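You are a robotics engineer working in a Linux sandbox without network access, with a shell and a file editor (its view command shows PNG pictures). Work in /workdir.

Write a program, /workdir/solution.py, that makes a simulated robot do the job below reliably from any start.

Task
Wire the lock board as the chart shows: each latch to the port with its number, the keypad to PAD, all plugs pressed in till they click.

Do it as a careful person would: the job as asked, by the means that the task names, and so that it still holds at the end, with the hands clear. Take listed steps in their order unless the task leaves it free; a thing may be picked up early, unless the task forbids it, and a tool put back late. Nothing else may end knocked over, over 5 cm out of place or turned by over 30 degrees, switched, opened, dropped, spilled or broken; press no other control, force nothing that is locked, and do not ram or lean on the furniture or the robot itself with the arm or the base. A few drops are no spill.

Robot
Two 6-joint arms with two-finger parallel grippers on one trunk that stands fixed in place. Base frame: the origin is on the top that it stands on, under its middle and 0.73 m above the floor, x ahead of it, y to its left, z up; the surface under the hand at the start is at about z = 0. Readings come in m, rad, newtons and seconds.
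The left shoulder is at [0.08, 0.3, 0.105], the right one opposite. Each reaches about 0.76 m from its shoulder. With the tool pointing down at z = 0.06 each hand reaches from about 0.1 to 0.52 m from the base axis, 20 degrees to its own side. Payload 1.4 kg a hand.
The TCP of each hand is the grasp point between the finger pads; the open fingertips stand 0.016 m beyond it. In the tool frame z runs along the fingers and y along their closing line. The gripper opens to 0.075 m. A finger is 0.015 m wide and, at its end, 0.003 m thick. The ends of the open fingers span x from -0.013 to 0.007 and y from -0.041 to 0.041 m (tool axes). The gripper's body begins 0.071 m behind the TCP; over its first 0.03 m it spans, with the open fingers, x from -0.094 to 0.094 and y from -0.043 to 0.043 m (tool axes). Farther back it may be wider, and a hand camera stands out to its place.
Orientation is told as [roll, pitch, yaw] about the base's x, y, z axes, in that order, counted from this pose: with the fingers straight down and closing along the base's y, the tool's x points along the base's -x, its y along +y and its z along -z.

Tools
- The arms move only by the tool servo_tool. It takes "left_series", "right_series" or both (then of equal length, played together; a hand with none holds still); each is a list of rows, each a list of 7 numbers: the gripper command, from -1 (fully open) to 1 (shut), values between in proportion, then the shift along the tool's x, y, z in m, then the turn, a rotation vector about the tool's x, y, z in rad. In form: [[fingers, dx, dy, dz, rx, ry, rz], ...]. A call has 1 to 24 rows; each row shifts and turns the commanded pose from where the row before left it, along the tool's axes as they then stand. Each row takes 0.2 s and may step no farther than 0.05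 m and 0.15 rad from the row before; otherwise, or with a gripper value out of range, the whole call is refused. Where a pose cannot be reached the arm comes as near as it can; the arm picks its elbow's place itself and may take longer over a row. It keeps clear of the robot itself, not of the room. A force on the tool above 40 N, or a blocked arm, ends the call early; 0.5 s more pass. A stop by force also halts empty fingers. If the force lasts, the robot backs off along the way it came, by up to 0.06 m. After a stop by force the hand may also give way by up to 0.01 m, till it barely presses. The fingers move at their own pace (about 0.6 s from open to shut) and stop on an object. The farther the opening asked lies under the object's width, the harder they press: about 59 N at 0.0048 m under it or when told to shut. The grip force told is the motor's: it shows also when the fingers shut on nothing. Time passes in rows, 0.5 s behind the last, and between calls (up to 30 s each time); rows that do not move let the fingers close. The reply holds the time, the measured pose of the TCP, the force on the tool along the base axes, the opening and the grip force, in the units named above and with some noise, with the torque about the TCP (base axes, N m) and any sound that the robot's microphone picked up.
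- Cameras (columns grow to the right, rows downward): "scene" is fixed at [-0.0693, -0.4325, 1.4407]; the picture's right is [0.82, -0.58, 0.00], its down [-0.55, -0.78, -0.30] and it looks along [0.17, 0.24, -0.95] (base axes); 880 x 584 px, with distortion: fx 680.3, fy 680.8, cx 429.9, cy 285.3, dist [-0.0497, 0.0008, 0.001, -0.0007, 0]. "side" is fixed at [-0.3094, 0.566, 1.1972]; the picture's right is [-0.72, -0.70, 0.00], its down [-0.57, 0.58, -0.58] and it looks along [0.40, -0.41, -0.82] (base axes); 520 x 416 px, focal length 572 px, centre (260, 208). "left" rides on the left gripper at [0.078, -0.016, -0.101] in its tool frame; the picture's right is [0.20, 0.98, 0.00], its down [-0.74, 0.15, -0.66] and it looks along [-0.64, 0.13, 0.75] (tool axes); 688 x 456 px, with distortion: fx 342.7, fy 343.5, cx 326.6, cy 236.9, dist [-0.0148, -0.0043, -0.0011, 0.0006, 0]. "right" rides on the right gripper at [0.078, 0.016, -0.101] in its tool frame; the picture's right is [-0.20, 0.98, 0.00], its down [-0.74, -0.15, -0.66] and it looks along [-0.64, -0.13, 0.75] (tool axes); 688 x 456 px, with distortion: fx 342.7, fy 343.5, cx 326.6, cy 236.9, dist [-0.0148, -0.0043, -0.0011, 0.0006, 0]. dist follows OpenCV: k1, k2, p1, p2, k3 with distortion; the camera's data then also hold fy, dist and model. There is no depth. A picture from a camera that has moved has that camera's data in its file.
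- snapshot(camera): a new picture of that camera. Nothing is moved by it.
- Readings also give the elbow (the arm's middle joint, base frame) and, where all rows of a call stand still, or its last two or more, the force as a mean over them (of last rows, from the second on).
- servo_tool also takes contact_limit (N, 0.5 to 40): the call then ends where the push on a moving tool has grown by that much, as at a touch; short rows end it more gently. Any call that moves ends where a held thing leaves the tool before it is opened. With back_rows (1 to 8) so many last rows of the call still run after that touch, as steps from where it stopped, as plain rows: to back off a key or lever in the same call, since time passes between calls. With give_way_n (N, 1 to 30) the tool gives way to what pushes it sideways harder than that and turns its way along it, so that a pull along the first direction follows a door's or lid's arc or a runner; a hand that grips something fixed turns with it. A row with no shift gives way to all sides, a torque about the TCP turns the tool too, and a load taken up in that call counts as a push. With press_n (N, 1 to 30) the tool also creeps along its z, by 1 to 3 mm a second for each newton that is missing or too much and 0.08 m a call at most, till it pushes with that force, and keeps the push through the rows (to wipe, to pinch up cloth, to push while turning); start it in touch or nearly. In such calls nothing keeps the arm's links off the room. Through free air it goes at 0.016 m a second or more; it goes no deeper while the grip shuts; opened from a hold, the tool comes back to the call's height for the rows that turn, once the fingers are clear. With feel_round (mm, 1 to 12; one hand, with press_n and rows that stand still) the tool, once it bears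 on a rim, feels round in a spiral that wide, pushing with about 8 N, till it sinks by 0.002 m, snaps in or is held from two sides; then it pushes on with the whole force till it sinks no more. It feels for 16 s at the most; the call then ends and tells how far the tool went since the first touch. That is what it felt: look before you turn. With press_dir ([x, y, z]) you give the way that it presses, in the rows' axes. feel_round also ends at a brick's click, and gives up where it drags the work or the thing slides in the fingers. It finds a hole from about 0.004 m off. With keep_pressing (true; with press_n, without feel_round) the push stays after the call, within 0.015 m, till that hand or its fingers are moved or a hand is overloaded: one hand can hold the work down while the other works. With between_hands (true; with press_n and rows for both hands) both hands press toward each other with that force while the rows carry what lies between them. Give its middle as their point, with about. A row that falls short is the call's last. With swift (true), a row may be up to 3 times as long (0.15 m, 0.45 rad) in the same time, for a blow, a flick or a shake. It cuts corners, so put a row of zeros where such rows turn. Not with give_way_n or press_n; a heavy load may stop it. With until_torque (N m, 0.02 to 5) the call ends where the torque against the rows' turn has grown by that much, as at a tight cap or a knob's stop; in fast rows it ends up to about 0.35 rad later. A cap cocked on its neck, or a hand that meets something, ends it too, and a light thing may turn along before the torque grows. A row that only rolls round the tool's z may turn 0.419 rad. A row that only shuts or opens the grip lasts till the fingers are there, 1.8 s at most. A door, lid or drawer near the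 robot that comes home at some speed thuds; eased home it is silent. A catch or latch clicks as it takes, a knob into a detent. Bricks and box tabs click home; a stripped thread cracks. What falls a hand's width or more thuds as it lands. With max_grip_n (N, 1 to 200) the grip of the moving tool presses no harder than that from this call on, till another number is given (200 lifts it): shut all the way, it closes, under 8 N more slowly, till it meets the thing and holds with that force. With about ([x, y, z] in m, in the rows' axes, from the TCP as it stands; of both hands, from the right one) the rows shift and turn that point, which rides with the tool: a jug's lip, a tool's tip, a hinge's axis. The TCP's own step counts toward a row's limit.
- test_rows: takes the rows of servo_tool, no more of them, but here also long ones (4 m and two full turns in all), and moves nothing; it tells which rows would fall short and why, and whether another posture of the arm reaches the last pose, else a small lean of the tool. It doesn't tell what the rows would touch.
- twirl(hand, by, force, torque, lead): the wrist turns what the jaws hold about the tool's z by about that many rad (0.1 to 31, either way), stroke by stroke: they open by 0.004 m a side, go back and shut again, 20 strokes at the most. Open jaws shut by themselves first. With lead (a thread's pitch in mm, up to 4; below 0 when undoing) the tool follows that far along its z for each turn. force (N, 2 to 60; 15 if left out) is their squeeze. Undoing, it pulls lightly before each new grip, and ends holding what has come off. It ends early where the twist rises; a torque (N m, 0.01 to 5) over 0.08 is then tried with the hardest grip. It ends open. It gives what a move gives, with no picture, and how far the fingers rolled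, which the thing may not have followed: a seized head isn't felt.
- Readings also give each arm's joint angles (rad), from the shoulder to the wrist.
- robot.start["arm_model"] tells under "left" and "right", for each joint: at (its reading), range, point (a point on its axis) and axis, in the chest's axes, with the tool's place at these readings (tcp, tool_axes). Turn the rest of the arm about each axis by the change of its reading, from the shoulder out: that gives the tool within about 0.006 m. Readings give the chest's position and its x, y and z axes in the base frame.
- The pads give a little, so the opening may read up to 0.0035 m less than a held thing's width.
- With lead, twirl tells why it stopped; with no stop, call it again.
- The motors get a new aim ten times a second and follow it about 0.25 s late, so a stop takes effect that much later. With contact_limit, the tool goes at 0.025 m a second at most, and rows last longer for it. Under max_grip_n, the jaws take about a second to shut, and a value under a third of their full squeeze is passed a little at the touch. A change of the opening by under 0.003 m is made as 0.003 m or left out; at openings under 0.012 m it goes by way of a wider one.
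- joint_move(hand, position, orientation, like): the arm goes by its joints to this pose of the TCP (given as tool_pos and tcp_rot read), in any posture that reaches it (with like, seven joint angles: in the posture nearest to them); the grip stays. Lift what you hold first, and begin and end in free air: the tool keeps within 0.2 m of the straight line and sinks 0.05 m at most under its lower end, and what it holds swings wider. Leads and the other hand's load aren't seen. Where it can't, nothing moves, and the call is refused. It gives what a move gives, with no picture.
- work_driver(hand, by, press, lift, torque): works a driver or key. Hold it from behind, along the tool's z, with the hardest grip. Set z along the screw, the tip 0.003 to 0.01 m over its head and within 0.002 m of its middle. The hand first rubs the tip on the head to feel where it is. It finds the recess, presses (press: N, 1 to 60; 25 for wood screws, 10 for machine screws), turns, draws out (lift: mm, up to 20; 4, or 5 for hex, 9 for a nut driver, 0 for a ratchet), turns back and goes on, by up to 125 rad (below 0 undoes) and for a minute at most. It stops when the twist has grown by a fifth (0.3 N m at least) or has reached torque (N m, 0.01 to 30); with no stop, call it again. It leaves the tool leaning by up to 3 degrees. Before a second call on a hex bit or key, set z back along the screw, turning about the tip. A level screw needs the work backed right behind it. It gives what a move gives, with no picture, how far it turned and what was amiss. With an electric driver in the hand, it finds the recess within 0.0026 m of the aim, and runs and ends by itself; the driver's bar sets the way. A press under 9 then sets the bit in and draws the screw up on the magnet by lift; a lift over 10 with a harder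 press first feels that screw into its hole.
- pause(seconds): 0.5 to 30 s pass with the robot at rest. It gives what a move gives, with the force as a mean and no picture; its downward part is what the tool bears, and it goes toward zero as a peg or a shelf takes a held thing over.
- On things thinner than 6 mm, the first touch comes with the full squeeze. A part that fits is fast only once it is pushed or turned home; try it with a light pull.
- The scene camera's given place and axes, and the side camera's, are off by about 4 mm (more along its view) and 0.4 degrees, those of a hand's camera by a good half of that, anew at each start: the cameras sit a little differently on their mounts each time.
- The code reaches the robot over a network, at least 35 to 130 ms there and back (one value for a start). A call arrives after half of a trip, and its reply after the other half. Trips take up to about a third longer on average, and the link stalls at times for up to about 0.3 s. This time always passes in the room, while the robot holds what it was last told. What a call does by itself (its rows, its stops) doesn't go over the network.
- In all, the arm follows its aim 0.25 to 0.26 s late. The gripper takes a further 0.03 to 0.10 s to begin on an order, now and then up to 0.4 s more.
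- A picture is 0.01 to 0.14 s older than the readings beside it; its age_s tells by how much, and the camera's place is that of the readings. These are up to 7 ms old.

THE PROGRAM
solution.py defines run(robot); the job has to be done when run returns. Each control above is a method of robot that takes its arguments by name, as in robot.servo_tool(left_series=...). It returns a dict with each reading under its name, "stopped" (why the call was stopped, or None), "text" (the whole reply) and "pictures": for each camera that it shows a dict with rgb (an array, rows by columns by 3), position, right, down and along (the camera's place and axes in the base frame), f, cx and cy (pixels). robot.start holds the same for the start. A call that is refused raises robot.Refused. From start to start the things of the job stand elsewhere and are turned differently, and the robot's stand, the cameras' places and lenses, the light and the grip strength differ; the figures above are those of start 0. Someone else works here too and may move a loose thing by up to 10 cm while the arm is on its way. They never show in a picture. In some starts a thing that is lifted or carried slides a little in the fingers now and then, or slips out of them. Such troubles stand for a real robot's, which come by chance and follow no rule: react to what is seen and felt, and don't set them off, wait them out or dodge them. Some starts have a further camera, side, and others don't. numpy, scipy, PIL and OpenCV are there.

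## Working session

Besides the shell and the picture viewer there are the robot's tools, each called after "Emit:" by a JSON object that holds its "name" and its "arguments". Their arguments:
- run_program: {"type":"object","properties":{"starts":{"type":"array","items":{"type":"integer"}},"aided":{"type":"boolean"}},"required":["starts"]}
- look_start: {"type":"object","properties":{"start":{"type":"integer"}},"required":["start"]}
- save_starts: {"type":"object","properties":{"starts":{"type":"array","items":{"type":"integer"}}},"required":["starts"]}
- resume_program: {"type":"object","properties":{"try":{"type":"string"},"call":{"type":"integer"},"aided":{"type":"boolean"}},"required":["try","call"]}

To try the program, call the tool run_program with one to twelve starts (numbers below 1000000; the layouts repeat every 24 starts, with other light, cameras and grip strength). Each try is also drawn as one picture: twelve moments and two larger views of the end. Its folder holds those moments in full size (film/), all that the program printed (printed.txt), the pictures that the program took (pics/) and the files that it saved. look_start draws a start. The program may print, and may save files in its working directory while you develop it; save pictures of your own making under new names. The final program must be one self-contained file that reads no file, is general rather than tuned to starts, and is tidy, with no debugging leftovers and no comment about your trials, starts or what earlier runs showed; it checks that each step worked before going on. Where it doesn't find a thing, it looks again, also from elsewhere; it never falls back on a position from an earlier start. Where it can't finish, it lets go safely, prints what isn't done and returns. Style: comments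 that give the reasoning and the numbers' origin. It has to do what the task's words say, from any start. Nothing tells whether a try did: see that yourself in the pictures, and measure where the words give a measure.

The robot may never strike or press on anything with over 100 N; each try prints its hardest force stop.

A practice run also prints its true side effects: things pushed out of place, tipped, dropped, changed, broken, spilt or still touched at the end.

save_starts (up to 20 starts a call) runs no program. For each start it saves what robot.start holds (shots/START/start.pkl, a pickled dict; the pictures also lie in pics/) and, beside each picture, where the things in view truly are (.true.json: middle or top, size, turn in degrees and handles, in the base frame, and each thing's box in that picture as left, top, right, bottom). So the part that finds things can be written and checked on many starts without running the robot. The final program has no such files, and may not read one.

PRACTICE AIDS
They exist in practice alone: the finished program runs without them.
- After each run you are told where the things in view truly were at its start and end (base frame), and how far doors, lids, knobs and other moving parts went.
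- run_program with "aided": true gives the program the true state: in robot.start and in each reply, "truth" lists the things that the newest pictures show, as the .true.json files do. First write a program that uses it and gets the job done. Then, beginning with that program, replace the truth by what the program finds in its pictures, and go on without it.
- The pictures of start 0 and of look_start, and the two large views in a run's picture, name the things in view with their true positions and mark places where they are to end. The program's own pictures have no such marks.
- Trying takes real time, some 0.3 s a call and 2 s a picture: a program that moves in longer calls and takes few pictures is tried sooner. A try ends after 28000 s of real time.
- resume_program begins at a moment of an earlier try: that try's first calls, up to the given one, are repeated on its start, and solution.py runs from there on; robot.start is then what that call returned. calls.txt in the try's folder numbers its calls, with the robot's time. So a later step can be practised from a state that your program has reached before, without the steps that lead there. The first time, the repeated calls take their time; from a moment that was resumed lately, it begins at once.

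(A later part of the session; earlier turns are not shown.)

```bash
cd /workdir; sed -n 1,224p src/30_plug.py; cat src/33_cord.py src/35_fingers.py
```

```text
# ---------------------------------------------------------------------------
# Plugs in pictures
# ---------------------------------------------------------------------------
# A pose is a pair (axes, place). A plug's own axes: z toward its nose, y across its wider side,
# origin in the middle of its body.

CORNERS = np.array([[a, b, c] for a in (-1, 1) for b in (-1, 1) for c in (-1, 1)], float)


def ring(radius, z):
    a = np.arange(12) * np.pi / 6
    return np.c_[radius * np.cos(a), radius * np.sin(a), np.full(12, z)]


class PlugShape:
    """Body, strain relief, the cord's first bit and the nose as convex parts; sizes in mm."""

    def __init__(self, half, rounding, sleeve, nose):
        self.half, rounding, sleeve, nose = (np.array(v) / 1000 for v in (half, rounding, sleeve, nose))
        end = self.half[2]
        self.tip = end + nose[2]
        bulges = [b / norm(b) for b in (CORNERS[1:] + 1)]
        self.body = np.vstack([CORNERS * (self.half - rounding * (1 - b)) for b in bulges])
        self.sleeve = np.vstack([ring(sleeve[0], -end), ring(sleeve[1], -end - sleeve[3])])
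        self.cord = np.vstack([ring(sleeve[2], -end - sleeve[3]), ring(sleeve[2], -end - sleeve[3] - 0.005)])
        self.nose = CORNERS * [nose[0], nose[1], nose[2] / 2] + [0, 0, end + nose[2] / 2]


SHAPE = {"red": PlugShape((7.0, 7.5, 13.0), 1.7, (4.3, 2.5, 1.75, 9.4), (2.4, 2.4, 9)),
         "blue": PlugShape((7.0, 7.5, 13.0), 1.7, (4.3, 2.5, 1.75, 9.4), (4, 6, 12))}
# Blur and glare let a plug's colour end this many pixels inside its outline, give or take.
SHRINK = 0.35, 0.2


def lying(x, y, yaw, z):
    """Pose of a plug that lies flat with its nose toward the heading `yaw`."""
    nose = heading(yaw)
    return np.array([UP, np.cross(nose, UP), nose]).T, np.array([x, y, z])


def placed(points, pose):
    return points @ pose[0].T + pose[1]


def outline_of(view, points, pose):
    return hull(view.project(placed(points, pose)))


def outline_points(view, shape, pose):
    """The plug's own points that draw its coloured outline, one a pixel, and their normals."""
    parts = shape.body, shape.sleeve, shape.cord
    pixels = [view.project(placed(part, pose)) for part in parts]
    order = [cv2.convexHull(p.astype(np.float32), returnPoints=False)[:, 0] for p in pixels]
    nose = outline_of(view, shape.nose, pose)
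    points, normals = [], []
    for k, part in enumerate(parts):
        corners = pixels[k][order[k]]
        edge = np.roll(corners, -1, 0) - corners
        length = np.linalg.norm(edge, axis=1) + 1e-9
        s = np.arange(0, min(length.sum(), 400))
        i = np.searchsorted(np.cumsum(length), s)
        share = ((s - np.cumsum(length)[i]) / length[i] + 1)[:, None]
        at, normal = corners[i] + share * edge[i], np.c_[edge[i, 1], -edge[i, 0]] / length[i, None]
        keep = np.min([outside(pixels[j][order[j]], at + 1.5 * normal) for j in range(3) if j != k], 0) > 0.4
        keep &= np.min([outside(pixels[j][order[j]], at) for j in range(3) if j != k], 0) > 0.4
        # Near the nose its face may or may not show, and the cord goes on beyond its first bit.
        point = part[order[k]][i] * (1 - share) + part[np.roll(order[k], -1)][i] * share
        keep &= point[:, 2] > shape.cord[:, 2].min() + 1e-4
        if pose[0][:, 2] @ (view.t - pose[1]) > shape.half[2]:
            keep &= outside(nose, at) > 1.5
        points.append(point[keep])
        normals.append(normal[keep])
    return np.vstack(points), np.vstack(normals)


def colour_edges(view, kind, pixels, normals, reach):
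    """How far along the normals the colour ends, within `reach`, and where it clearly does."""
    steps = np.arange(-reach - 2.5, reach + 2.6, 0.5)
    at = (pixels[:, None] + normals[:, None] * steps[:, None]).astype(np.float32)
    rgb = cv2.remap(view.balanced(), at, None, cv2.INTER_LINEAR, borderMode=cv2.BORDER_REPLICATE)
    smooth = (rgb[:, :-2] + rgb[:, 1:-1] + rgb[:, 2:]) / 3
    inner, outer = smooth[:, :-8], smooth[:, 8:]
    share = colour_share(inner, kind)
    ends = (colour_share(outer, kind) < 0.2) & ((share > 0.3) | (share > 0.08) & (outer.sum(2) > 2 * inner.sum(2)))
    level = np.log(rgb + 8)
    steep = np.linalg.norm(level[:, 3:-7] - level[:, 7:-3], axis=2) * ends
    n, i = np.arange(len(pixels)), steep.argmax(1)
    inner, outer = inner[n, i], outer[n, i]
    # The area under the blurred step tells where a sharp one would stand; blur mixes light,
    # which is the grey level to the power 2.2.
    contrast = inner ** 2.2 - outer ** 2.2
    across = rgb[n[:, None], i[:, None] + np.arange(1, 10)] ** 2.2 - outer[:, None] ** 2.2
    area = np.clip((across * contrast[:, None]).sum(2) / ((contrast ** 2).sum(1)[:, None] + 1), -0.2, 1.2).sum(1)
    offset = steps[i + 1] - 0.25 + 0.5 * area
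    return offset, (steep[n, i] > 0.12) & (np.linalg.norm(inner - outer, axis=1) > 10) & (np.abs(offset) < reach + 0.5)


def plug_edges(view, kind, pose, reach):
    """Outline points, the pixels where they are seen and their normals; and how many were sought."""
    points, normals = outline_points(view, SHAPE[kind], pose)
    pixels = view.project(placed(points, pose))
    free = view.free_at(pixels) & view.free_at(pixels - 2 * normals)
    if not free.any():
        return points[:0], pixels[:0], normals[:0], 0
    points, pixels, normals = points[free], pixels[free], normals[free]
    offset, found = colour_edges(view, kind, pixels, normals, reach)
    return points[found], (pixels + normals * offset[:, None])[found], normals[found], len(points)


def fit_plug(view, kind, pose_of, x0, spread, start=None, also=lambda pose: []):
    """Fit pose_of(x) to the plug's outline; `also` adds misfits in units of their noise.

    Also gives the share of the outline that agrees.
    """
    x = np.r_[x0 if start is None else start, SHRINK[0]]
    for reach in (4, 2.5, 1.5):
        points, pixels, normals, sought = plug_edges(view, kind, pose_of(x[:-1]), reach)
        if len(points) < 12:
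            return x[:-1], 0.0

        def off_edges(x):
            return ((view.project(placed(points, pose_of(x[:-1]))) - pixels) * normals).sum(1) - x[-1]

        # Neighbouring points err alike, so it takes nine of them to make one measurement.
        scale = 0.3 * reach
        x = robust_fit(lambda x: np.r_[off_edges(x), np.repeat(also(pose_of(x[:-1])), 9) * scale],
                       np.r_[x0, SHRINK[0]], np.r_[spread, SHRINK[1]] / 3, scale, x, 3)
    return x[:-1], np.exp(-0.5 * (off_edges(x) / 0.7) ** 2).sum() / sought


def cover(view, kind, axes, places):
    """For many poses at once: coloured less uncoloured area under the plug, in square pixels."""
    half, mask = SHAPE[kind].half, view.colour(kind)
    to_camera = np.einsum("nij,ni->nj", axes, view.t - places)
    far = np.linalg.norm(to_camera, axis=1, keepdims=True)
    to_camera /= far
    grid = np.array([[1, a, b] for a in (-0.75, -0.25, 0.25, 0.75) for b in (-0.75, -0.25, 0.25, 0.75)])
    points, areas = [], []
    for k in range(3):                          # the three faces that are turned to the camera
        points.append(np.roll(grid, k, 1) * half * np.where(np.arange(3) == k, np.sign(to_camera), 1)[:, None])
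        areas.append(np.abs(to_camera[:, k:k + 1]) * np.full(16, half.prod() / half[k] / 4))
    # Strain relief and cord count double, the nose against the colour: they tell the ends apart.
    z = np.array([-16, -19, -22, -26, -30, 17, 20]) / 1000
    area = 2 * np.array([22, 19, 16, 13, 13, -8, -8]) * 1e-6
    end_on = np.abs(to_camera[:, 2:])
    side_on = np.sqrt(1 - end_on ** 2)
    points.append(np.broadcast_to(z[:, None] * UP, (len(axes), len(z), 3)))
    areas.append(area * side_on * ((np.abs(z) - half[2]) * side_on > half[0] * end_on))
    world = np.concatenate(points, 1) @ axes.transpose(0, 2, 1) + places[:, None]
    return (view.sample(mask, world) * np.hstack(areas)).sum(1) * (view.f / far[:, 0]) ** 2


class Held:
    """A plug between the pads: its place in the tool frame, and its nose's angle from the fingers'
    direction toward the camera's side. `across` tells that the pads span its wider side."""

    def __init__(self, kind, across, place, angle):
        self.kind, self.across, self.place, self.angle = kind, across, np.array(place, float), angle
        self.pose = rot_y(angle) @ rot_z(0 if across else np.pi / 2), self.place
        self.tip = placed(SHAPE[kind].tip * UP, self.pose)

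    def at(self, place, angle):
        return Held(self.kind, self.across, place, angle)


def fit_held(view, guess, shift, turn):
    """The fit's quality and the plug, within that shift and turn of the guess; the view is in tool axes."""
    def pose_of(x):
        return guess.at(x[:3], x[3]).pose

    x0, steps = np.r_[guess.place * [1, 0, 1], guess.angle], np.linspace(-1, 1, 11)
    grid = x0 + np.array([[a * shift, 0, b * shift, c * turn] for c in steps for a in steps for b in steps])
    axes = Rotation.from_euler("y", grid[:, 3]).as_matrix()
    score = cover(view, guess.kind, axes, grid[:, :3]).reshape(len(steps), -1)
    starts = grid.reshape(len(steps), -1, 4)
    x, quality = max((fit_plug(view, guess.kind, pose_of, x0, [shift, 0.0006, shift, turn], start[k])
                      for start, k in zip(starts, score.argmax(1))), key=lambda fit: fit[1])
    return quality, guess.at(x[:3], x[3])


def attitudes():
    """Axes for every way a plug may stand, nose down first; its body is all but square."""
    return np.array([rot_z(2 * np.pi * k / n) @ rot_y(np.pi - np.radians(tilt)) @ rot_z(np.radians(roll))
                     for tilt, n in ((0, 1), (18, 6), (36, 12), (54, 16), (72, 20), (90, 24), (112, 16))
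                     for k in range(n) for roll in (0, 30, 60)])


ATTITUDES = attitudes()
FLAT = np.array([lying(0, 0, yaw, 0)[0] for yaw in np.arange(32) * np.pi / 16])


class Plug:
    """A plug as seen: its pose, the share of its outline that agreed, and the level of the ground under it."""

    def __init__(self, kind, pose, quality=1.0, ground=0.0):
        self.kind, self.axes, self.place, self.quality, self.ground = kind, pose[0], pose[1], quality, ground
        self.pose, self.nose = pose, pose[0][:, 2]
        self.flat = abs(self.nose[2]) < 0.15


def lowest(kind, pose):
    return placed(np.vstack([SHAPE[kind].body, SHAPE[kind].nose]), pose)[:, 2].min()


def refine_plug(view, kind, pose, flat, ground):
    """The plug near a guessed pose. One that lies flat can only turn about the vertical."""
    ray = pose[1] - view.t
    far = norm(ray)
    frame = np.linalg.svd(ray[None])[2].T

    def pose_of(x):
        return rot(x[3:]) @ pose[0], pose[1] + frame @ x[:3]

    # Most plugs rest on the ground; the plate adds 3 mm to the bench.
    lean = 0.03 if flat else 0.7
    x, quality = fit_plug(view, kind, pose_of, np.zeros(6), [0.1 * far, 0.02, 0.02, lean, lean, 0.7],
                          also=lambda pose: [(lowest(kind, pose) - ground - 0.001) / 0.003])
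    # A plug that is largely hidden fits too easily.
    shown = view.shows(placed(np.vstack([SHAPE[kind].body, SHAPE[kind].sleeve]), pose_of(x))).mean()
    return Plug(kind, pose_of(x), quality * min(1.0, shown / 0.85), ground)


def either_side(view, plug):
    """The plug as it is or rolled by a quarter, whichever fits better; its sides differ by 1 mm only."""
# ---------------------------------------------------------------------------
# Cords in pictures
# ---------------------------------------------------------------------------

CORD_STEP = 0.006
CORD_STEPS = 49                     # give or take 3: a cord measures 0.3 m from sleeve to sleeve
CORD_ARCH = 0.18                    # so it arches no higher than this


def cord_end(plug):
    return plug.place + SHAPE[plug.kind].sleeve[:, 2].min() * plug.nose


def cord_misfit(view, kind, plate):
    """What speaks against a cord at given points: 0 on its colour, 3 well off it, 0.6 if they are hidden."""
    # Over the green board a thin cord is washed out, but still a ridge of its hue.
    level = np.log(view.balanced() + 7)
    hue = level[..., 0 if kind == "red" else 2] - level[..., 1]
    ridge = (hue > 0.08) & (cv2.morphologyEx(hue, cv2.MORPH_TOPHAT, np.ones((9, 9))) > 0.35)
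    off = cv2.distanceTransform(np.uint8(~ridge & (view.colour(kind) < -0.5)), cv2.DIST_L2, 5)
    high = np.minimum(cv2.GaussianBlur(off, (0, 0), 0.8) ** 2 / 4, 3) - 0.6
    high *= cv2.erode(view.free, np.ones((5, 5)))
    low = high.copy()
    for x, y, a, b in (BOARD_BOX, KEYPAD_BOX, *LATCH_BOX.values()):
        top = view.project(plate.point(x + a * CORNERS[:, 0], y + b * CORNERS[:, 1]))
        cv2.fillConvexPoly(low, np.round(hull(top)).astype(np.int32), 0.0)
    return lambda points: 0.6 + np.where(points[..., 2] < TOP, view.sample(low, points), view.sample(high, points))


def cord_beams(misfits, plug):
    """Follow the cord from `plug` through space by a beam search over its bends.

    Gives after each step the best paths, their last directions and their costs.
    """
    bends = np.vstack([np.zeros(3), ring(0.13, 0)[::2], ring(0.3, 0), ring(0.5, 0)[::2]])[:, :2]
    paths, ways, costs = cord_end(plug)[None, None], -plug.nose[None], np.zeros(1)
    while True:
        yield paths, ways, costs
        across = np.cross(ways, np.eye(3)[np.abs(ways).argmin(1)])
        across /= np.linalg.norm(across, axis=1, keepdims=True)
        ways = ways[:, None] + bends @ np.stack([across, np.cross(ways, across)], 1)
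        ways /= np.linalg.norm(ways, axis=2, keepdims=True)
        points = paths[:, -1:] + CORD_STEP * ways
        astray = points[..., 2] - np.clip(points[..., 2], -0.002, CORD_ARCH)
        costs = costs[:, None] + (bends ** 2).sum(1) / 0.1 + (astray / 0.003) ** 2
        costs += sum(misfit(points) for misfit in misfits) * 2 / len(misfits)
        # Of paths that end alike only the best is kept, so that the beam stays broad.
        order = np.argsort(costs, axis=None)[:12000]
        cells = np.round(np.dstack([points / 0.003, ways / 0.4]).reshape(-1, 6)[order]) @ 997.0 ** np.arange(-1, 5)
        i, j = np.unravel_index(order[np.sort(np.unique(cells, return_index=True)[1])[:1500]], costs.shape)
        paths, ways, costs = np.hstack([paths[i], points[i, j, None]]), ways[i, j], costs[i, j]


def trace_cord(views, plate, plug, ends):
    """The likeliest course of the cord from `plug`, and for each of `ends` the misfit a step if it leads there.

    A search may lose its cord where another one crosses, so one comes to meet it from each end.
    """
    misfits = [cord_misfit(view, plug.kind, plate) for view in views]
    out, scores = list(itertools.islice(cord_beams(misfits, plug), CORD_STEPS + 1)), []
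    for end in ends:
        back, least = list(itertools.islice(cord_beams(misfits, end), 36)), np.inf
        for step in (20, 30, 40, CORD_STEPS):
            paths, ways, costs = out[step - 3]
            for other, against, more in back[CORD_STEPS - step:CORD_STEPS - step + 7:2]:
                joint = cdist(np.c_[paths[:, -1] / 0.004, 2.2 * ways],
                              np.c_[other[:, -1] / 0.004, -2.2 * against], "sqeuclidean")
                least = min(least, (joint + costs[:, None] + more).min())
        scores.append(least / CORD_STEPS)
    return out[-1][0][0], scores
# ---------------------------------------------------------------------------
# The fingers in the hand's own picture
# ---------------------------------------------------------------------------

# A finger's cross-sections (z, x from, x to, y from, y to; y from its pad), fitted to its outline.
FINGER = np.array([[14.2, -5.5, 6.4, 0.0, 2.9],
                   [-12.9, -29.4, 6.7, 0.8, 7.5],
                   [-61.8, -62.4, 7.0, 4.3, 27.8]]) / 1000


def finger_parts(opening):
    return [np.array([[x, s * (opening / 2 + y), z]
                      for z, *xs, y0, y1 in FINGER[k:k + 2] for x in xs for y in (y0, y1)])
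            for s in (1, -1) for k in (0, 1)]


def camera_mount(hand):
    """The hand camera's nominal axes and place in the tool frame, from the robot's data."""
    s = SIDE[hand]
    along = np.array([-0.6428, 0.1332 * s, 0.7544])
    right = np.array([0.2029 * s, 0.9792, 0.0])
    along /= norm(along)
    right -= along * (right @ along)
    right /= norm(right)
    return np.array([right, np.cross(along, right), along]).T, np.array([0.0782, -0.0162 * s, -0.1013])


def finger_outlines(view, mount, opening):
    return [hull(view.project(part, mount)) for part in finger_parts(opening)]


def measure_mount(view, mount, opening):
    """The camera's true place on the hand, from the dark fingers' outline; None if unclear."""
    grey = cv2.GaussianBlur(view.rgb.astype(np.float32).max(2), (0, 0), 0.6)
    R, place = mount
    for reach in (14, 5, 2):
        outlines = finger_outlines(view, (R, place), opening)
        points, normals = (np.vstack(a) for a in zip(*(along_outline(o, 2.0, 1.0) for o in outlines)))
        # The model is good for the fingers' front halves, which lie above the picture's lower third.
        keep = (np.min([outside(o, points + normals) for o in outlines], 0) > 0.5) & (points[:, 1] < 290)
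        steps = np.arange(-reach - 3, reach + 3.1, 0.5)
        across, edges = profiles(grey, points[keep], normals[keep], steps), []
        # The fingers' grey level goes with the exposure, and their lit faces are lighter than the rest.
        lit = 1.4 * np.median(across.min(1)) + 25
        for point, normal, v in zip(points[keep], normals[keep], across):
            rise = np.where(v[:-4] < lit, np.log(v[4:] + 5) - np.log(v[:-4] + 5), 0)
            i = rise[3:-4].argmax() + 5
            if v[i + 5] > 1.45 * v[i - 5] + 10:
                dark = 1 - np.clip((v[i - 4:i + 5] - v[i - 5]) / (v[i + 5] - v[i - 5]), 0, 1)
                edges.append(point + normal * (steps[i - 4] - 0.25 + 0.5 * dark.sum()))
        if len(edges) < 100:
            return None

        def misfit(place):
            return np.min([outside(o, np.array(edges)) for o in finger_outlines(view, (R, place), opening)], 0)

        place = robust_fit(misfit, mount[1], [0.003] * 3, 0.25 * reach, place)
    return place if np.median(np.abs(misfit(place))) < 0.6 else None
```

```bash
cd /workdir; cp -r src bak/src_057; cp solution.py bak/solution_057.py; grep -n -i "open(\|pickle\|truth\|debug\|todo" solution.py
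```

```text
891:# The unknowns between readings and truth, with their spread: six joint offsets, the give of
```

Emit:
{"name": "run_program", "arguments": {"starts": [144,145,146,147,148,149,150,151,152,153,154,155]}}

```text
start 144: the program ran to its end; ended at 2481 s after 1434 calls; force stops 1, the hardest at 40 N; side effects: none; picture: runs/057_start144/film.png
truly, at the start (base frame, m): red lead middle [0.175, 0.276, 0.003]; red plug middle [0.132, 0.189, 0.007], turned -13.0 degrees; red plug middle [0.179, 0.179, 0.007], turned -13.0 degrees; red lead middle [0.272, -0.47, 0.004]; red plug middle [0.254, -0.377, 0.007], turned -152.0 degrees; red plug middle [0.209, -0.394, 0.007], turned -154.0 degrees; red lead middle [0.336, 0.357, 0.003]; red plug middle [0.286, 0.274, 0.007], turned -17.0 degrees; red plug middle [0.332, 0.26, 0.007], turned -17.0 degrees; red lead middle [0.321, -0.431, 0.003]; red plug middle [0.343, -0.338, 0.007], turned 178.0 degrees; red plug middle [0.297, -0.337, 0.007], turned -172.0 degrees; red lead middle [0.525, 0.354, 0.003]; red plug middle [0.461, 0.281, 0.007], turned -27.0 degrees; red plug middle [0.504, 0.259, 0.007], turned -27.0 degrees; red lead middle [0.418, -0.45, 0.003]
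truly, at the end (base frame, m): red lead middle [0.356, -0.007, 0.055]; red plug middle [0.408, -0.072, 0.032], turned 180.0 degrees; red plug middle [0.31, 0.104, 0.032], turned -61.0 degrees; red lead middle [0.376, -0.15, 0.087]; red plug middle [0.31, -0.195, 0.031], turned -150.0 degrees; red plug middle [0.366, -0.073, 0.031], turned -16.0 degrees; red lead middle [0.413, 0.042, 0.043]; red plug middle [0.366, -0.018, 0.032], turned 105.0 degrees; red plug middle [0.39, 0.105, 0.031], turned -180.0 degrees; red lead middle [0.414, -0.125, 0.07]; red plug middle [0.47, -0.195, 0.031], turned -120.0 degrees; red plug middle [0.408, -0.017, 0.032], turned -104.0 degrees; red lead middle [0.484, 0.024, 0.057]; red plug middle [0.45, -0.017, 0.032], turned 120.0 degrees; red plug middle [0.47, 0.105, 0.031], turned -61.0 degrees; red lead middle [0.448, -0.14, 0.066]
Setback: the plug can't be pushed in as it is held
Setback: the fingers hold no plug by its body
Setback: the plug does not click into keypad
Setback: the plug does not click into keypad
Setback: the plug is no longer where it was
Setback: the plug is no longer where it was
Setback: the plug is no longer where it was
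Setback: the plug does not come out
Setback: the plug can't be pushed in as it is held
Setback: the plug sits badly in the fingers
All plugs have clicked home.

start 145: the program ran to its end; ended at 1140 s after 710 calls; force stops 0; side effects: none; picture: runs/057_start145/film.png
truly, at the start (base frame, m): red lead middle [0.154, 0.64, 0.003]; red plug middle [0.174, 0.545, 0.007], turned 26.0 degrees; red plug middle [0.217, 0.567, 0.007], turned 26.0 degrees; red lead middle [0.118, -0.085, 0.003]; red plug middle [0.173, -0.017, 0.007], turned 157.0 degrees; red plug middle [0.129, 0.002, 0.007], turned 157.0 degrees; red lead middle [0.292, 0.674, 0.003]; red plug middle [0.276, 0.578, 0.007], turned 5.0 degrees; red plug middle [0.324, 0.582, 0.007], turned 5.0 degrees; red lead middle [0.322, -0.115, 0.003]; red plug middle [0.338, -0.019, 0.007], turned -175.0 degrees; red plug middle [0.29, -0.023, 0.007], turned -175.0 degrees; red lead middle [0.494, 0.614, 0.003]; red plug middle [0.461, 0.522, 0.007], turned -5.0 degrees; red plug middle [0.509, 0.518, 0.007], turned -5.0 degrees; red lead middle [0.419, -0.153, 0.003]
truly, at the end (base frame, m): red lead middle [0.417, 0.331, 0.049]; red plug middle [0.366, 0.283, 0.031], turned 121.0 degrees; red plug middle [0.39, 0.405, 0.031], turned -119.0 degrees; red lead middle [0.461, 0.157, 0.073]; red plug middle [0.391, 0.105, 0.032], turned -164.0 degrees; red plug middle [0.45, 0.226, 0.032], turned -180.0 degrees; red lead middle [0.388, 0.326, 0.069]; red plug middle [0.31, 0.405, 0.031], turned -16.0 degrees; red plug middle [0.409, 0.228, 0.032], turned 47.0 degrees; red lead middle [0.437, 0.198, 0.035]; red plug middle [0.47, 0.105, 0.031], turned -152.0 degrees; red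 plug middle [0.407, 0.282, 0.032], turned -151.0 degrees; red lead middle [0.476, 0.344, 0.114]; red plug middle [0.45, 0.283, 0.031], turned -30.0 degrees; red plug middle [0.47, 0.405, 0.031], turned -59.0 degrees; red lead middle [0.369, 0.163, 0.053]
All plugs have clicked home.

start 146: the program ran to its end; ended at 1264 s after 797 calls; force stops 0; side effects: none; picture: runs/057_start146/film.png
truly, at the start (base frame, m): red lead middle [0.166, 0.566, 0.003]; red plug middle [0.101, 0.494, 0.007], turned -28.0 degrees; red plug middle [0.144, 0.471, 0.007], turned -28.0 degrees; red lead middle [0.111, -0.022, 0.003]; red plug middle [0.146, 0.068, 0.007], turned 173.0 degrees; red plug middle [0.098, 0.074, 0.007], turned 173.0 degrees; red lead middle [0.303, 0.652, 0.003]; red plug middle [0.306, 0.555, 0.007], turned 16.0 degrees; red plug middle [0.352, 0.568, 0.007], turned 16.0 degrees; red lead middle [0.314, -0.167, 0.004]; red plug middle [0.331, -0.068, 0.007], turned -177.0 degrees; red plug middle [0.277, -0.079, 0.007], turned -174.0 degrees; red lead middle [0.483, 0.641, 0.003]; red plug middle [0.438, 0.555, 0.007], turned -14.0 degrees; red plug middle [0.485, 0.544, 0.007], turned -14.0 degrees; red lead middle [0.493, -0.138, 0.003]
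truly, at the end (base frame, m): red lead middle [0.371, 0.325, 0.054]; red plug middle [0.408, 0.227, 0.031], turned -134.0 degrees; red plug middle [0.31, 0.405, 0.032], turned -16.0 degrees; red lead middle [0.443, 0.148, 0.098]; red plug middle [0.39, 0.105, 0.031], turned -150.0 degrees; red plug middle [0.45, 0.226, 0.032], turned -90.0 degrees; red lead middle [0.382, 0.37, 0.047]; red plug middle [0.39, 0.405, 0.031], turned -135.0 degrees; red plug middle [0.366, 0.283, 0.031], turned 165.0 degrees; red lead middle [0.373, 0.15, 0.075]; red plug middle [0.31, 0.105, 0.031], turned -75.0 degrees; red plug middle [0.366, 0.227, 0.031], turned -60.0 degrees; red lead middle [0.49, 0.349, 0.087]; red plug middle [0.47, 0.404, 0.033], turned -64.0 degrees; red plug middle [0.45, 0.283, 0.031], turned -165.0 degrees; red lead middle [0.476, 0.203, 0.064]
Setback: the plug does not click into keypad
Setback: the plug does not click into PAD
All plugs have clicked home.

start 147: the program ran to its end; ended at 1341 s after 765 calls; force stops 0; side effects: none; picture: runs/057_start147/film.png
truly, at the start (base frame, m): red lead middle [0.133, 0.545, 0.003]; red plug middle [0.128, 0.448, 0.007], turned 11.0 degrees; red plug middle [0.175, 0.457, 0.007], turned 11.0 degrees; red lead middle [0.142, -0.084, 0.003]; red plug middle [0.17, 0.009, 0.007], turned 177.0 degrees; red plug middle [0.122, 0.011, 0.007], turned 177.0 degrees; red lead middle [0.26, 0.66, 0.003]; red plug middle [0.284, 0.566, 0.007], turned 28.0 degrees; red plug middle [0.326, 0.589, 0.007], turned 28.0 degrees; red lead middle [0.284, -0.144, 0.004]; red plug middle [0.348, -0.071, 0.007], turned 153.0 degrees; red plug middle [0.305, -0.049, 0.007], turned 153.0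 degrees; red lead middle [0.488, 0.667, 0.003]; red plug middle [0.439, 0.584, 0.007], turned -16.0 degrees; red plug middle [0.485, 0.57, 0.007], turned -16.0 degrees; red lead middle [0.444, -0.126, 0.003]
truly, at the end (base frame, m): red lead middle [0.393, 0.333, 0.072]; red plug middle [0.408, 0.227, 0.031], turned -45.0 degrees; red plug middle [0.311, 0.405, 0.032], turned 0.0 degrees; red lead middle [0.439, 0.18, 0.057]; red plug middle [0.39, 0.105, 0.031], turned -135.0 degrees; red plug middle [0.45, 0.227, 0.031], turned 164.0 degrees; red lead middle [0.336, 0.358, 0.071]; red plug middle [0.39, 0.406, 0.032], turned 0.0 degrees; red plug middle [0.366, 0.283, 0.032], turned 150.0 degrees; red lead middle [0.424, 0.179, 0.047]; red plug middle [0.47, 0.105, 0.031], turned 89.0 degrees; red plug middle [0.408, 0.284, 0.032], turned 121.0 degrees; red lead middle [0.499, 0.356, 0.083]; red plug middle [0.47, 0.405, 0.031], turned -15.0 degrees; red plug middle [0.45, 0.283, 0.031], turned 59.0 degrees; red lead middle [0.315, 0.162, 0.098]
Setback: the plug is no longer where it was
Setback: the plug is no longer where it was
Setback: the plug has turned in the fingers
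Setback: the plug is no longer where it was
All plugs have clicked home.

start 148: the program ran to its end; ended at 1656 s after 1029 calls; force stops 0; side effects: none; picture: runs/057_start148/film.png
truly, at the start (base frame, m): red lead middle [0.154, 0.594, 0.003]; red plug middle [0.116, 0.505, 0.007], turned -9.0 degrees; red plug middle [0.163, 0.498, 0.007], turned -9.0 degrees; red lead middle [0.247, -0.124, 0.004]; red plug middle [0.238, -0.027, 0.007], turned -161.0 degrees; red plug middle [0.193, -0.043, 0.007], turned -160.0 degrees; red lead middle [0.382, 0.662, 0.003]; red plug middle [0.311, 0.597, 0.007], turned -34.0 degrees; red plug middle [0.351, 0.571, 0.007], turned -33.0 degrees; red lead middle [0.286, -0.171, 0.005]; red plug middle [0.34, -0.088, 0.007], turned 164.0 degrees; red plug middle [0.286, -0.075, 0.008], turned 163.0 degrees; red lead middle [0.439, 0.643, 0.004]; red plug middle [0.445, 0.546, 0.007], turned 18.0 degrees; red plug middle [0.491, 0.562, 0.007], turned 19.0 degrees; red lead middle [0.47, -0.149, 0.003]
truly, at the end (base frame, m): red lead middle [0.42, 0.341, 0.042]; red plug middle [0.366, 0.283, 0.031], turned -119.0 degrees; red plug middle [0.39, 0.405, 0.031], turned -134.0 degrees; red lead middle [0.45, 0.142, 0.078]; red plug middle [0.39, 0.105, 0.031], turned -165.0 degrees; red plug middle [0.45, 0.227, 0.031], turned -91.0 degrees; red lead middle [0.387, 0.308, 0.052]; red plug middle [0.31, 0.405, 0.031], turned 106.0 degrees; red plug middle [0.408, 0.227, 0.031], turned -31.0 degrees; red lead middle [0.462, 0.206, 0.08]; red plug middle [0.408, 0.283, 0.031], turned 74.0 degrees; red plug middle [0.47, 0.106, 0.032], turned 105.0 degrees; red lead middle [0.5, 0.339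, 0.061]; red plug middle [0.47, 0.405, 0.031], turned -60.0 degrees; red plug middle [0.45, 0.283, 0.031], turned 15.0 degrees; red lead middle [0.366, 0.17, 0.05]
Setback: the right arm was stopped: out of reach
Setback: the plug does not click into port 5
Setback: the left arm was stopped: stopped in row 4 (left hand): the held thing left the tool; the commanded pose is now the measured one
Setback: something holds the left hand back
The plug has come out of latch 5
Setback: the fingers hold no plug by its body
Setback: the plug can't be pushed in as it is held
Setback: the plug does not click into port 5
All plugs have clicked home.

start 149: the program ran to its end; ended at 1226 s after 747 calls; force stops 0; side effects: none; picture: runs/057_start149/film.png
truly, at the start (base frame, m): red lead middle [0.144, 0.603, 0.003]; red plug middle [0.151, 0.506, 0.007], turned 18.0 degrees; red plug middle [0.196, 0.521, 0.007], turned 18.0 degrees; red lead middle [0.222, -0.15, 0.004]; red plug middle [0.261, -0.062, 0.007], turned 170.0 degrees; red plug middle [0.213, -0.052, 0.007], turned 170.0 degrees; red lead middle [0.281, 0.668, 0.003]; red plug middle [0.317, 0.578, 0.007], turned 36.0 degrees; red plug middle [0.356, 0.606, 0.007], turned 36.0 degrees; red lead middle [0.315, -0.156, 0.003]; red plug middle [0.353, -0.067, 0.007], turned 171.0 degrees; red plug middle [0.306, -0.059, 0.007], turned 171.0 degrees; red lead middle [0.562, 0.63, 0.003]; red plug middle [0.499, 0.557, 0.007], turned -27.0 degrees; red plug middle [0.541, 0.535, 0.007], turned -27.0 degrees; red lead middle [0.478, -0.16, 0.003]
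truly, at the end (base frame, m): red lead middle [0.388, 0.314, 0.051]; red plug middle [0.408, 0.227, 0.032], turned -30.0 degrees; red plug middle [0.31, 0.404, 0.032], turned 14.0 degrees; red lead middle [0.446, 0.191, 0.089]; red plug middle [0.408, 0.283, 0.031], turned 119.0 degrees; red plug middle [0.47, 0.105, 0.031], turned -166.0 degrees; red lead middle [0.336, 0.362, 0.067]; red plug middle [0.39, 0.405, 0.032], turned -16.0 degrees; red plug middle [0.366, 0.283, 0.031], turned 165.0 degrees; red lead middle [0.306, 0.178, 0.081]; red plug middle [0.366, 0.227, 0.031], turned -90.0 degrees; red plug middle [0.31, 0.105, 0.031], turned 180.0 degrees; red lead middle [0.5, 0.339, 0.096]; red plug middle [0.451, 0.283, 0.032], turned -74.0 degrees; red plug middle [0.47, 0.405, 0.031], turned -31.0 degrees; red lead middle [0.427, 0.179, 0.048]
Setback: the plug does not click into keypad
All plugs have clicked home.

start 150: the program ran to its end; ended at 1789 s after 1091 calls; force stops 0; side effects: none; picture: runs/057_start150/film.png
truly, at the start (base frame, m): red lead middle [0.167, 0.523, 0.003]; red plug middle [0.126, 0.435, 0.007], turned -11.0 degrees; red plug middle [0.173, 0.426, 0.007], turned -11.0 degrees; red lead middle [0.169, -0.103, 0.003]; red plug middle [0.166, -0.007, 0.007], turned -166.0 degrees; red plug middle [0.12, -0.018, 0.007], turned -164.0 degrees; red lead middle [0.297, 0.64, 0.003]; red plug middle [0.287, 0.543, 0.007], turned 8.0 degrees; red plug middle [0.334, 0.55, 0.007], turned 8.0 degrees; red lead middle [0.352, -0.13, 0.003]; red plug middle [0.36, -0.033, 0.007], turned -170.0 degrees; red plug middle [0.313, -0.041, 0.007], turned -170.0 degrees; red lead middle [0.402, 0.644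, 0.003]; red plug middle [0.39, 0.547, 0.007], turned 7.0 degrees; red plug middle [0.438, 0.554, 0.007], turned 7.0 degrees; red lead middle [0.461, -0.152, 0.003]
truly, at the end (base frame, m): red lead middle [0.364, 0.29, 0.04]; red plug middle [0.408, 0.227, 0.031], turned -45.0 degrees; red plug middle [0.311, 0.403, 0.033], turned -16.0 degrees; red lead middle [0.445, 0.149, 0.056]; red plug middle [0.39, 0.105, 0.031], turned -150.0 degrees; red plug middle [0.45, 0.227, 0.031], turned 15.0 degrees; red lead middle [0.421, 0.329, 0.037]; red plug middle [0.39, 0.405, 0.031], turned -120.0 degrees; red plug middle [0.366, 0.283, 0.032], turned -59.0 degrees; red lead middle [0.435, 0.188, 0.052]; red plug middle [0.47, 0.105, 0.031], turned -150.0 degrees; red plug middle [0.407, 0.284, 0.033], turned 177.0 degrees; red lead middle [0.496, 0.358, 0.043]; red plug middle [0.47, 0.405, 0.031], turned -45.0 degrees; red plug middle [0.451, 0.284, 0.032], turned 59.0 degrees; red lead middle [0.364, 0.186, 0.054]
Setback: the plug does not click into port 2
Setback: the plug does not click into port 2
Setback: the plug can't be pushed in as it is held
Setback: the plug can't be pushed in as it is held
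All plugs have clicked home.

start 151: the program ran to its end; ended at 1269 s after 785 calls; force stops 0; side effects: none; picture: runs/057_start151/film.png
truly, at the start (base frame, m): red lead middle [0.184, 0.565, 0.003]; red plug middle [0.11, 0.502, 0.007], turned -35.0 degrees; red plug middle [0.15, 0.474, 0.007], turned -35.0 degrees; red lead middle [0.202, -0.155, 0.003]; red plug middle [0.22, -0.06, 0.007], turned -177.0 degrees; red plug middle [0.172, -0.063, 0.007], turned -177.0 degrees; red lead middle [0.303, 0.667, 0.003]; red plug middle [0.299, 0.57, 0.007], turned 11.0 degrees; red plug middle [0.346, 0.58, 0.007], turned 11.0 degrees; red lead middle [0.336, -0.15, 0.003]; red plug middle [0.336, -0.053, 0.007], turned -166.0 degrees; red plug middle [0.289, -0.065, 0.007], turned -166.0 degrees; red lead middle [0.392, 0.668, 0.003]; red plug middle [0.398, 0.572, 0.007], turned 18.0 degrees; red plug middle [0.444, 0.586, 0.007], turned 18.0 degrees; red lead middle [0.404, -0.143, 0.003]
truly, at the end (base frame, m): red lead middle [0.386, 0.311, 0.048]; red plug middle [0.408, 0.227, 0.031], turned 0.0 degrees; red plug middle [0.31, 0.405, 0.031], turned -15.0 degrees; red lead middle [0.444, 0.151, 0.096]; red plug middle [0.39, 0.105, 0.031], turned -136.0 degrees; red plug middle [0.45, 0.227, 0.031], turned -90.0 degrees; red lead middle [0.397, 0.348, 0.044]; red plug middle [0.39, 0.405, 0.031], turned -135.0 degrees; red plug middle [0.366, 0.283, 0.031], turned 31.0 degrees; red lead middle [0.438, 0.178, 0.042]; red plug middle [0.47, 0.105, 0.031], turned -30.0 degrees; red plug middle [0.408, 0.283, 0.031], turned -59.0 degrees; red lead middle [0.483, 0.338, 0.04]; red plug middle [0.47, 0.405, 0.031],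 turned -61.0 degrees; red plug middle [0.45, 0.283, 0.031], turned 121.0 degrees; red lead middle [0.305, 0.172, 0.069]
Setback: the left arm was stopped: stopped in row 4 (left hand): the held thing left the tool; the commanded pose is now the measured one
All plugs have clicked home.

start 152: the program ran to its end; ended at 1147 s after 674 calls; force stops 2, the hardest at 40 N; side effects: none; picture: runs/057_start152/film.png
truly, at the start (base frame, m): red lead middle [0.205, 0.653, 0.003]; red plug middle [0.166, 0.564, 0.007], turned -9.0 degrees; red plug middle [0.213, 0.556, 0.007], turned -9.0 degrees; red lead middle [0.223, -0.116, 0.003]; red plug middle [0.214, -0.02, 0.007], turned -160.0 degrees; red plug middle [0.168, -0.036, 0.007], turned -160.0 degrees; red lead middle [0.298, 0.655, 0.003]; red plug middle [0.293, 0.558, 0.007], turned 11.0 degrees; red plug middle [0.34, 0.567, 0.007], turned 11.0 degrees; red lead middle [0.344, -0.131, 0.003]; red plug middle [0.347, -0.034, 0.007], turned -167.0 degrees; red plug middle [0.3, -0.045, 0.007], turned -167.0 degrees; red lead middle [0.437, 0.632, 0.003]; red plug middle [0.382, 0.552, 0.007], turned -21.0 degrees; red plug middle [0.427, 0.535, 0.007], turned -21.0 degrees; red lead middle [0.424, -0.125, 0.003]
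truly, at the end (base frame, m): red lead middle [0.379, 0.333, 0.07]; red plug middle [0.408, 0.228, 0.032], turned -44.0 degrees; red plug middle [0.31, 0.405, 0.031], turned -15.0 degrees; red lead middle [0.313, 0.184, 0.056]; red plug middle [0.31, 0.105, 0.032], turned 180.0 degrees; red plug middle [0.366, 0.227, 0.031], turned 61.0 degrees; red lead middle [0.423, 0.34, 0.047]; red plug middle [0.39, 0.405, 0.031], turned -136.0 degrees; red plug middle [0.366, 0.283, 0.031], turned 60.0 degrees; red lead middle [0.433, 0.18, 0.038]; red plug middle [0.47, 0.105, 0.031], turned -45.0 degrees; red plug middle [0.408, 0.283, 0.031], turned -16.0 degrees; red lead middle [0.465, 0.355, 0.118]; red plug middle [0.45, 0.283, 0.031], turned -30.0 degrees; red plug middle [0.47, 0.405, 0.031], turned -30.0 degrees; red lead middle [0.453, 0.155, 0.045]
Setback: the plug is no longer where it was
All plugs have clicked home.

start 153: the program ran to its end; ended at 1122 s after 646 calls; force stops 1, the hardest at 40 N; side effects: none; picture: runs/057_start153/film.png
truly, at the start (base frame, m): red lead middle [0.132, 0.527, 0.003]; red plug middle [0.094, 0.438, 0.007], turned -9.0 degrees; red plug middle [0.142, 0.43, 0.007], turned -9.0 degrees; red lead middle [0.142, -0.039, 0.003]; red plug middle [0.174, 0.052, 0.007], turned 175.0 degrees; red plug middle [0.126, 0.056, 0.007], turned 175.0 degrees; red lead middle [0.317, 0.68, 0.003]; red plug middle [0.295, 0.585, 0.007], turned 1.0 degrees; red plug middle [0.343, 0.586, 0.007], turned 1.0 degrees; red lead middle [0.35, -0.159, 0.003]; red plug middle [0.363, -0.063, 0.007], turned -173.0 degrees; red plug middle [0.315, -0.069, 0.007], turned -173.0 degrees; red lead middle [0.514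, 0.647, 0.003]; red plug middle [0.473, 0.56, 0.007], turned -11.0 degrees; red plug middle [0.52, 0.551, 0.007], turned -11.0 degrees; red lead middle [0.433, -0.115, 0.003]
truly, at the end (base frame, m): red lead middle [0.376, 0.329, 0.08]; red plug middle [0.408, 0.227, 0.031], turned -30.0 degrees; red plug middle [0.31, 0.405, 0.031], turned 0.0 degrees; red lead middle [0.375, 0.17, 0.074]; red plug middle [0.31, 0.105, 0.031], turned 180.0 degrees; red plug middle [0.366, 0.227, 0.031], turned 150.0 degrees; red lead middle [0.382, 0.375, 0.06]; red plug middle [0.39, 0.405, 0.031], turned -135.0 degrees; red plug middle [0.366, 0.283, 0.031], turned -30.0 degrees; red lead middle [0.455, 0.15, 0.075]; red plug middle [0.39, 0.105, 0.031], turned -90.0 degrees; red plug middle [0.45, 0.227, 0.031], turned -60.0 degrees; red lead middle [0.479, 0.343, 0.114]; red plug middle [0.45, 0.283, 0.031], turned -30.0 degrees; red plug middle [0.47, 0.405, 0.031], turned -60.0 degrees; red lead middle [0.464, 0.2, 0.054]
All plugs have clicked home.

start 154: the program ran to its end; ended at 1308 s after 861 calls; force stops 1, the hardest at 40 N; side effects: none; picture: runs/057_start154/film.png
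truly, at the start (base frame, m): red lead middle [0.227, 0.368, 0.003]; red plug middle [0.215, 0.272, 0.007], turned 7.0 degrees; red plug middle [0.263, 0.278, 0.007], turned 7.0 degrees; red lead middle [0.235, -0.446, 0.005]; red plug middle [0.264, -0.354, 0.007], turned 178.0 degrees; red plug middle [0.217, -0.35, 0.007], turned 176.0 degrees; red lead middle [0.338, 0.372, 0.003]; red plug middle [0.309, 0.279, 0.007], turned -4.0 degrees; red plug middle [0.357, 0.276, 0.007], turned -4.0 degrees; red lead middle [0.317, -0.42, 0.003]; red plug middle [0.358, -0.332, 0.007], turned 169.0 degrees; red plug middle [0.31, -0.323, 0.007], turned 169.0 degrees; red lead middle [0.494, 0.317, 0.003]; red plug middle [0.458, 0.228, 0.007], turned -8.0 degrees; red plug middle [0.505, 0.221, 0.007], turned -8.0 degrees; red lead middle [0.484, -0.438, 0.003]
truly, at the end (base frame, m): red lead middle [0.367, 0.028, 0.052]; red plug middle [0.408, -0.073, 0.032], turned -87.0 degrees; red plug middle [0.31, 0.105, 0.031], turned -180.0 degrees; red lead middle [0.382, -0.156, 0.072]; red plug middle [0.31, -0.195, 0.031], turned -89.0 degrees; red plug middle [0.366, -0.073, 0.031], turned -106.0 degrees; red lead middle [0.418, 0.036, 0.052]; red plug middle [0.366, -0.017, 0.032], turned 104.0 degrees; red plug middle [0.39, 0.105, 0.031], turned -165.0 degrees; red lead middle [0.468, -0.102, 0.043]; red plug middle [0.47, -0.195, 0.031], turned -135.0 degrees; red plug middle [0.408, -0.017, 0.032], turned -102.0 degrees; red lead middle [0.447, 0.015, 0.058]; red plug middle [0.47, 0.105, 0.031], turned -165.0 degrees; red plug middle [0.451, -0.017, 0.032], turned -15.0 degrees; red lead middle [0.438, -0.144, 0.097]
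Setback: the plug does not click into latch 6
Setback: the plug can't be pushed in as it is held
All plugs have clicked home.

start 155: the program ran to its end; ended at 1379 s after 851 calls; force stops 0; side effects: none; picture: runs/057_start155/film.png
truly, at the start (base frame, m): red lead middle [0.199, 0.286, 0.003]; red plug middle [0.195, 0.189, 0.007], turned 12.0 degrees; red plug middle [0.242, 0.199, 0.007], turned 12.0 degrees; red lead middle [0.196, -0.475, 0.003]; red plug middle [0.202, -0.378, 0.007], turned -169.0 degrees; red plug middle [0.155, -0.387, 0.007], turned -168.0 degrees; red lead middle [0.332, 0.305, 0.003]; red plug middle [0.283, 0.221, 0.007], turned -17.0 degrees; red plug middle [0.329, 0.208, 0.007], turned -17.0 degrees; red lead middle [0.26, -0.462, 0.003]; red plug middle [0.291, -0.371, 0.007], turned 174.0 degrees; red plug middle [0.243, -0.365, 0.007], turned 174.0 degrees; red lead middle [0.49, 0.28, 0.003]; red plug middle [0.422, 0.212, 0.007], turned -31.0 degrees; red plug middle [0.463, 0.187, 0.007], turned -31.0 degrees; red lead middle [0.45, -0.461, 0.003]
truly, at the end (base frame, m): red lead middle [0.353, -0.032, 0.065]; red plug middle [0.408, -0.123, 0.031], turned -105.0 degrees; red plug middle [0.31, 0.055, 0.031], turned 165.0 degrees; red lead middle [0.356, -0.191, 0.04]; red plug middle [0.31, -0.246, 0.032], turned -150.0 degrees; red plug middle [0.365, -0.123, 0.032], turned 15.0 degrees; red lead middle [0.414, -0.023, 0.054]; red plug middle [0.365, -0.067, 0.032], turned 104.0 degrees; red plug middle [0.39, 0.055, 0.031], turned -180.0 degrees; red lead middle [0.449, -0.18, 0.054]; red plug middle [0.39, -0.245, 0.031], turned -150.0 degrees; red plug middle [0.45, -0.123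, 0.031], turned -165.0 degrees; red lead middle [0.464, -0.031, 0.059]; red plug middle [0.45, -0.067, 0.031], turned 61.0 degrees; red plug middle [0.47, 0.055, 0.031], turned 105.0 degrees; red lead middle [0.421, -0.178, 0.055]
Setback: the plug keeps moving
The plug has come out of latch 1
Setback: the plug can't be pushed in as it is held
All plugs have clicked home.
```

```bash
cd /workdir; ls runs/057_start150 runs/057_start150/film; ls runs/057_start150/pics | tail -24; tail -60 runs/057_start150/calls.txt | cut -c1-110; echo; tail -30 runs/057_start146/calls.txt | cut -c1-110
```

```text
runs/057_start150:
calls.txt
film
film.png
pics
printed.txt
solution.py

runs/057_start150/film:
00_0s.png
01_47s.png
02_99s.png
03_144s.png
04_250s.png
05_398s.png
06_628s.png
07_819s.png
08_1049s.png
09_1226s.png
10_1511s.png
11_1789s.png
956_right.json
956_right.png
958_right.json
958_right.png
962_left.json
962_left.png
964_left.json
964_left.png
969_left.json
969_left.png
971_left.json
971_left.png
975_left.json
975_left.png
981_left.json
981_left.png
986_left.json
986_left.png
989_left.json
989_left.png
991_left.json
991_left.png
993_left.json
993_left.png
1032 1716.4 s servo_tool
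1033 1717.8 s servo_tool
1034 1718.7 s servo_tool
1035 1718.8 s snapshot
1036 1720.1 s servo_tool
1037 1720.9 s servo_tool
1038 1721.7 s servo_tool
1039 1723.0 s servo_tool
1040 1724.0 s servo_tool
1041 1724.0 s snapshot
1042 1725.0 s servo_tool
1043 1727.8 s servo_tool
1044 1727.9 s snapshot
1045 1730.9 s servo_tool
1046 1731.0 s snapshot
1047 1733.9 s servo_tool
1048 1734.0 s snapshot
1049 1736.9 s servo_tool
1050 1736.9 s snapshot
1051 1738.9 s servo_tool
1052 1740.7 s servo_tool
1053 1741.8 s servo_tool
1054 1743.0 s servo_tool
1055 1744.4 s servo_tool
1056 1745.3 s servo_tool
1057 1749.4 s servo_tool
1058 1749.4 s snapshot
1059 1751.4 s servo_tool
1060 1751.4 s snapshot
1061 1752.5 s servo_tool
1062 1752.6 s snapshot
1063 1754.6 s servo_tool
1064 1754.7 s snapshot
1065 1756.0 s servo_tool
1066 1756.0 s snapshot
1067 1759.3 s servo_tool
1068 1759.4 s snapshot
1069 1760.9 s servo_tool
1070 1760.9 s snapshot
1071 1762.3 s servo_tool
1072 1763.1 s servo_tool
1073 1765.2 s servo_tool
1074 1766.5 s servo_tool
1075 1767.8 s servo_tool
1076 1769.0 s servo_tool
1077 1769.8 s servo_tool
1078 1771.6 s servo_tool
1079 1772.5 s servo_tool
1080 1774.6 s servo_tool
1081 1776.0 s servo_tool
1082 1776.9 s servo_tool
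1083 1779.3 s servo_tool
1084 1779.4 s snapshot
1085 1781.7 s servo_tool
1086 1781.8 s snapshot
1087 1782.9 s servo_tool
1088 1783.0 s snapshot
1089 1784.9 s servo_tool
1090 1784.9 s snapshot
1091 1789.2 s servo_tool

768 1223.6 s servo_tool
769 1224.6 s servo_tool
770 1224.6 s snapshot
771 1225.9 s servo_tool
772 1226.7 s servo_tool
773 1228.1 s servo_tool
774 1229.0 s servo_tool
775 1229.1 s snapshot
776 1230.6 s servo_tool
777 1232.5 s servo_tool
778 1233.4 s servo_tool
779 1233.5 s snapshot
780 1235.0 s servo_tool
781 1240.5 s servo_tool
782 1243.4 s servo_tool
783 1243.5 s snapshot
784 1246.5 s servo_tool
785 1246.6 s snapshot
786 1249.6 s servo_tool
787 1249.6 s snapshot
788 1251.5 s servo_tool
789 1252.6 s servo_tool
790 1253.8 s servo_tool
791 1255.1 s servo_tool
792 1255.9 s servo_tool
793 1259.5 s servo_tool
794 1259.6 s snapshot
795 1261.6 s servo_tool
796 1261.6 s snapshot
797 1264.3 s servo_tool
```

View /workdir/runs/057_start150/film.png

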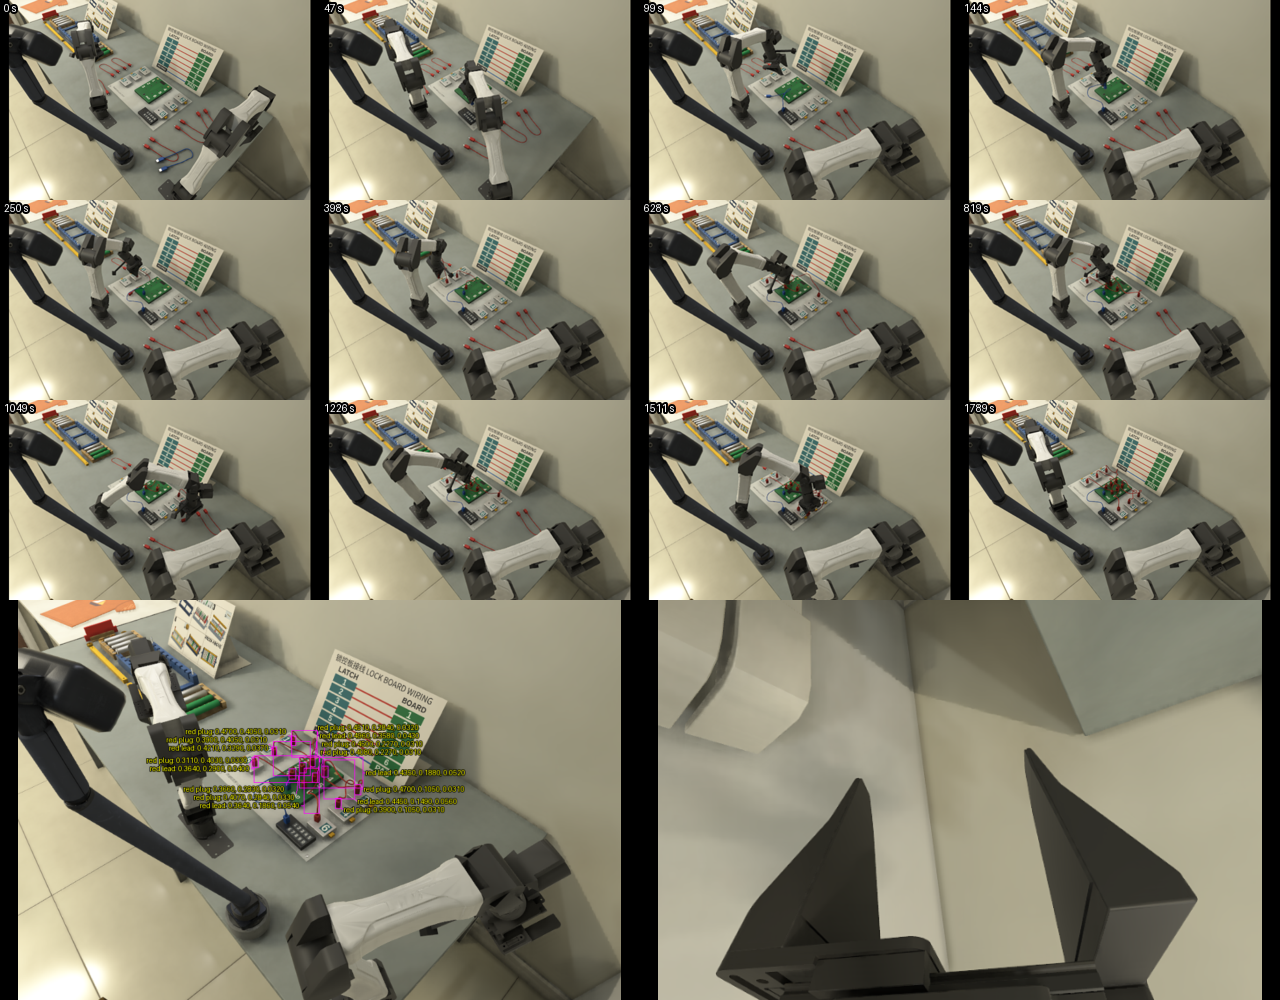

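```bash
cd /workdir; python3 - <<'EOF'
import cv2,glob,os,numpy as np
rows=[]
for s in (150,146):
    fs=sorted(glob.glob(f'runs/057_start{s}/pics/*_left.png')+glob.glob(f'runs/057_start{s}/pics/*_right.png'),key=lambda f:int(os.path.basename(f).split('_')[0]))
    fs=fs[-4:]
    ims=[cv2.imread(f)[:340] for f in fs]
    print(fs)
    rows+= [np.hstack(ims[:2]),np.hstack(ims[2:])]
cv2.imwrite('dev/t.png',np.vstack(rows))
EOF
```

```text
['runs/057_start150/pics/1148_left.png', 'runs/057_start150/pics/1150_left.png', 'runs/057_start150/pics/1152_left.png', 'runs/057_start150/pics/1154_left.png']
['runs/057_start146/pics/845_left.png', 'runs/057_start146/pics/847_left.png', 'runs/057_start146/pics/854_left.png', 'runs/057_start146/pics/856_left.png']
```

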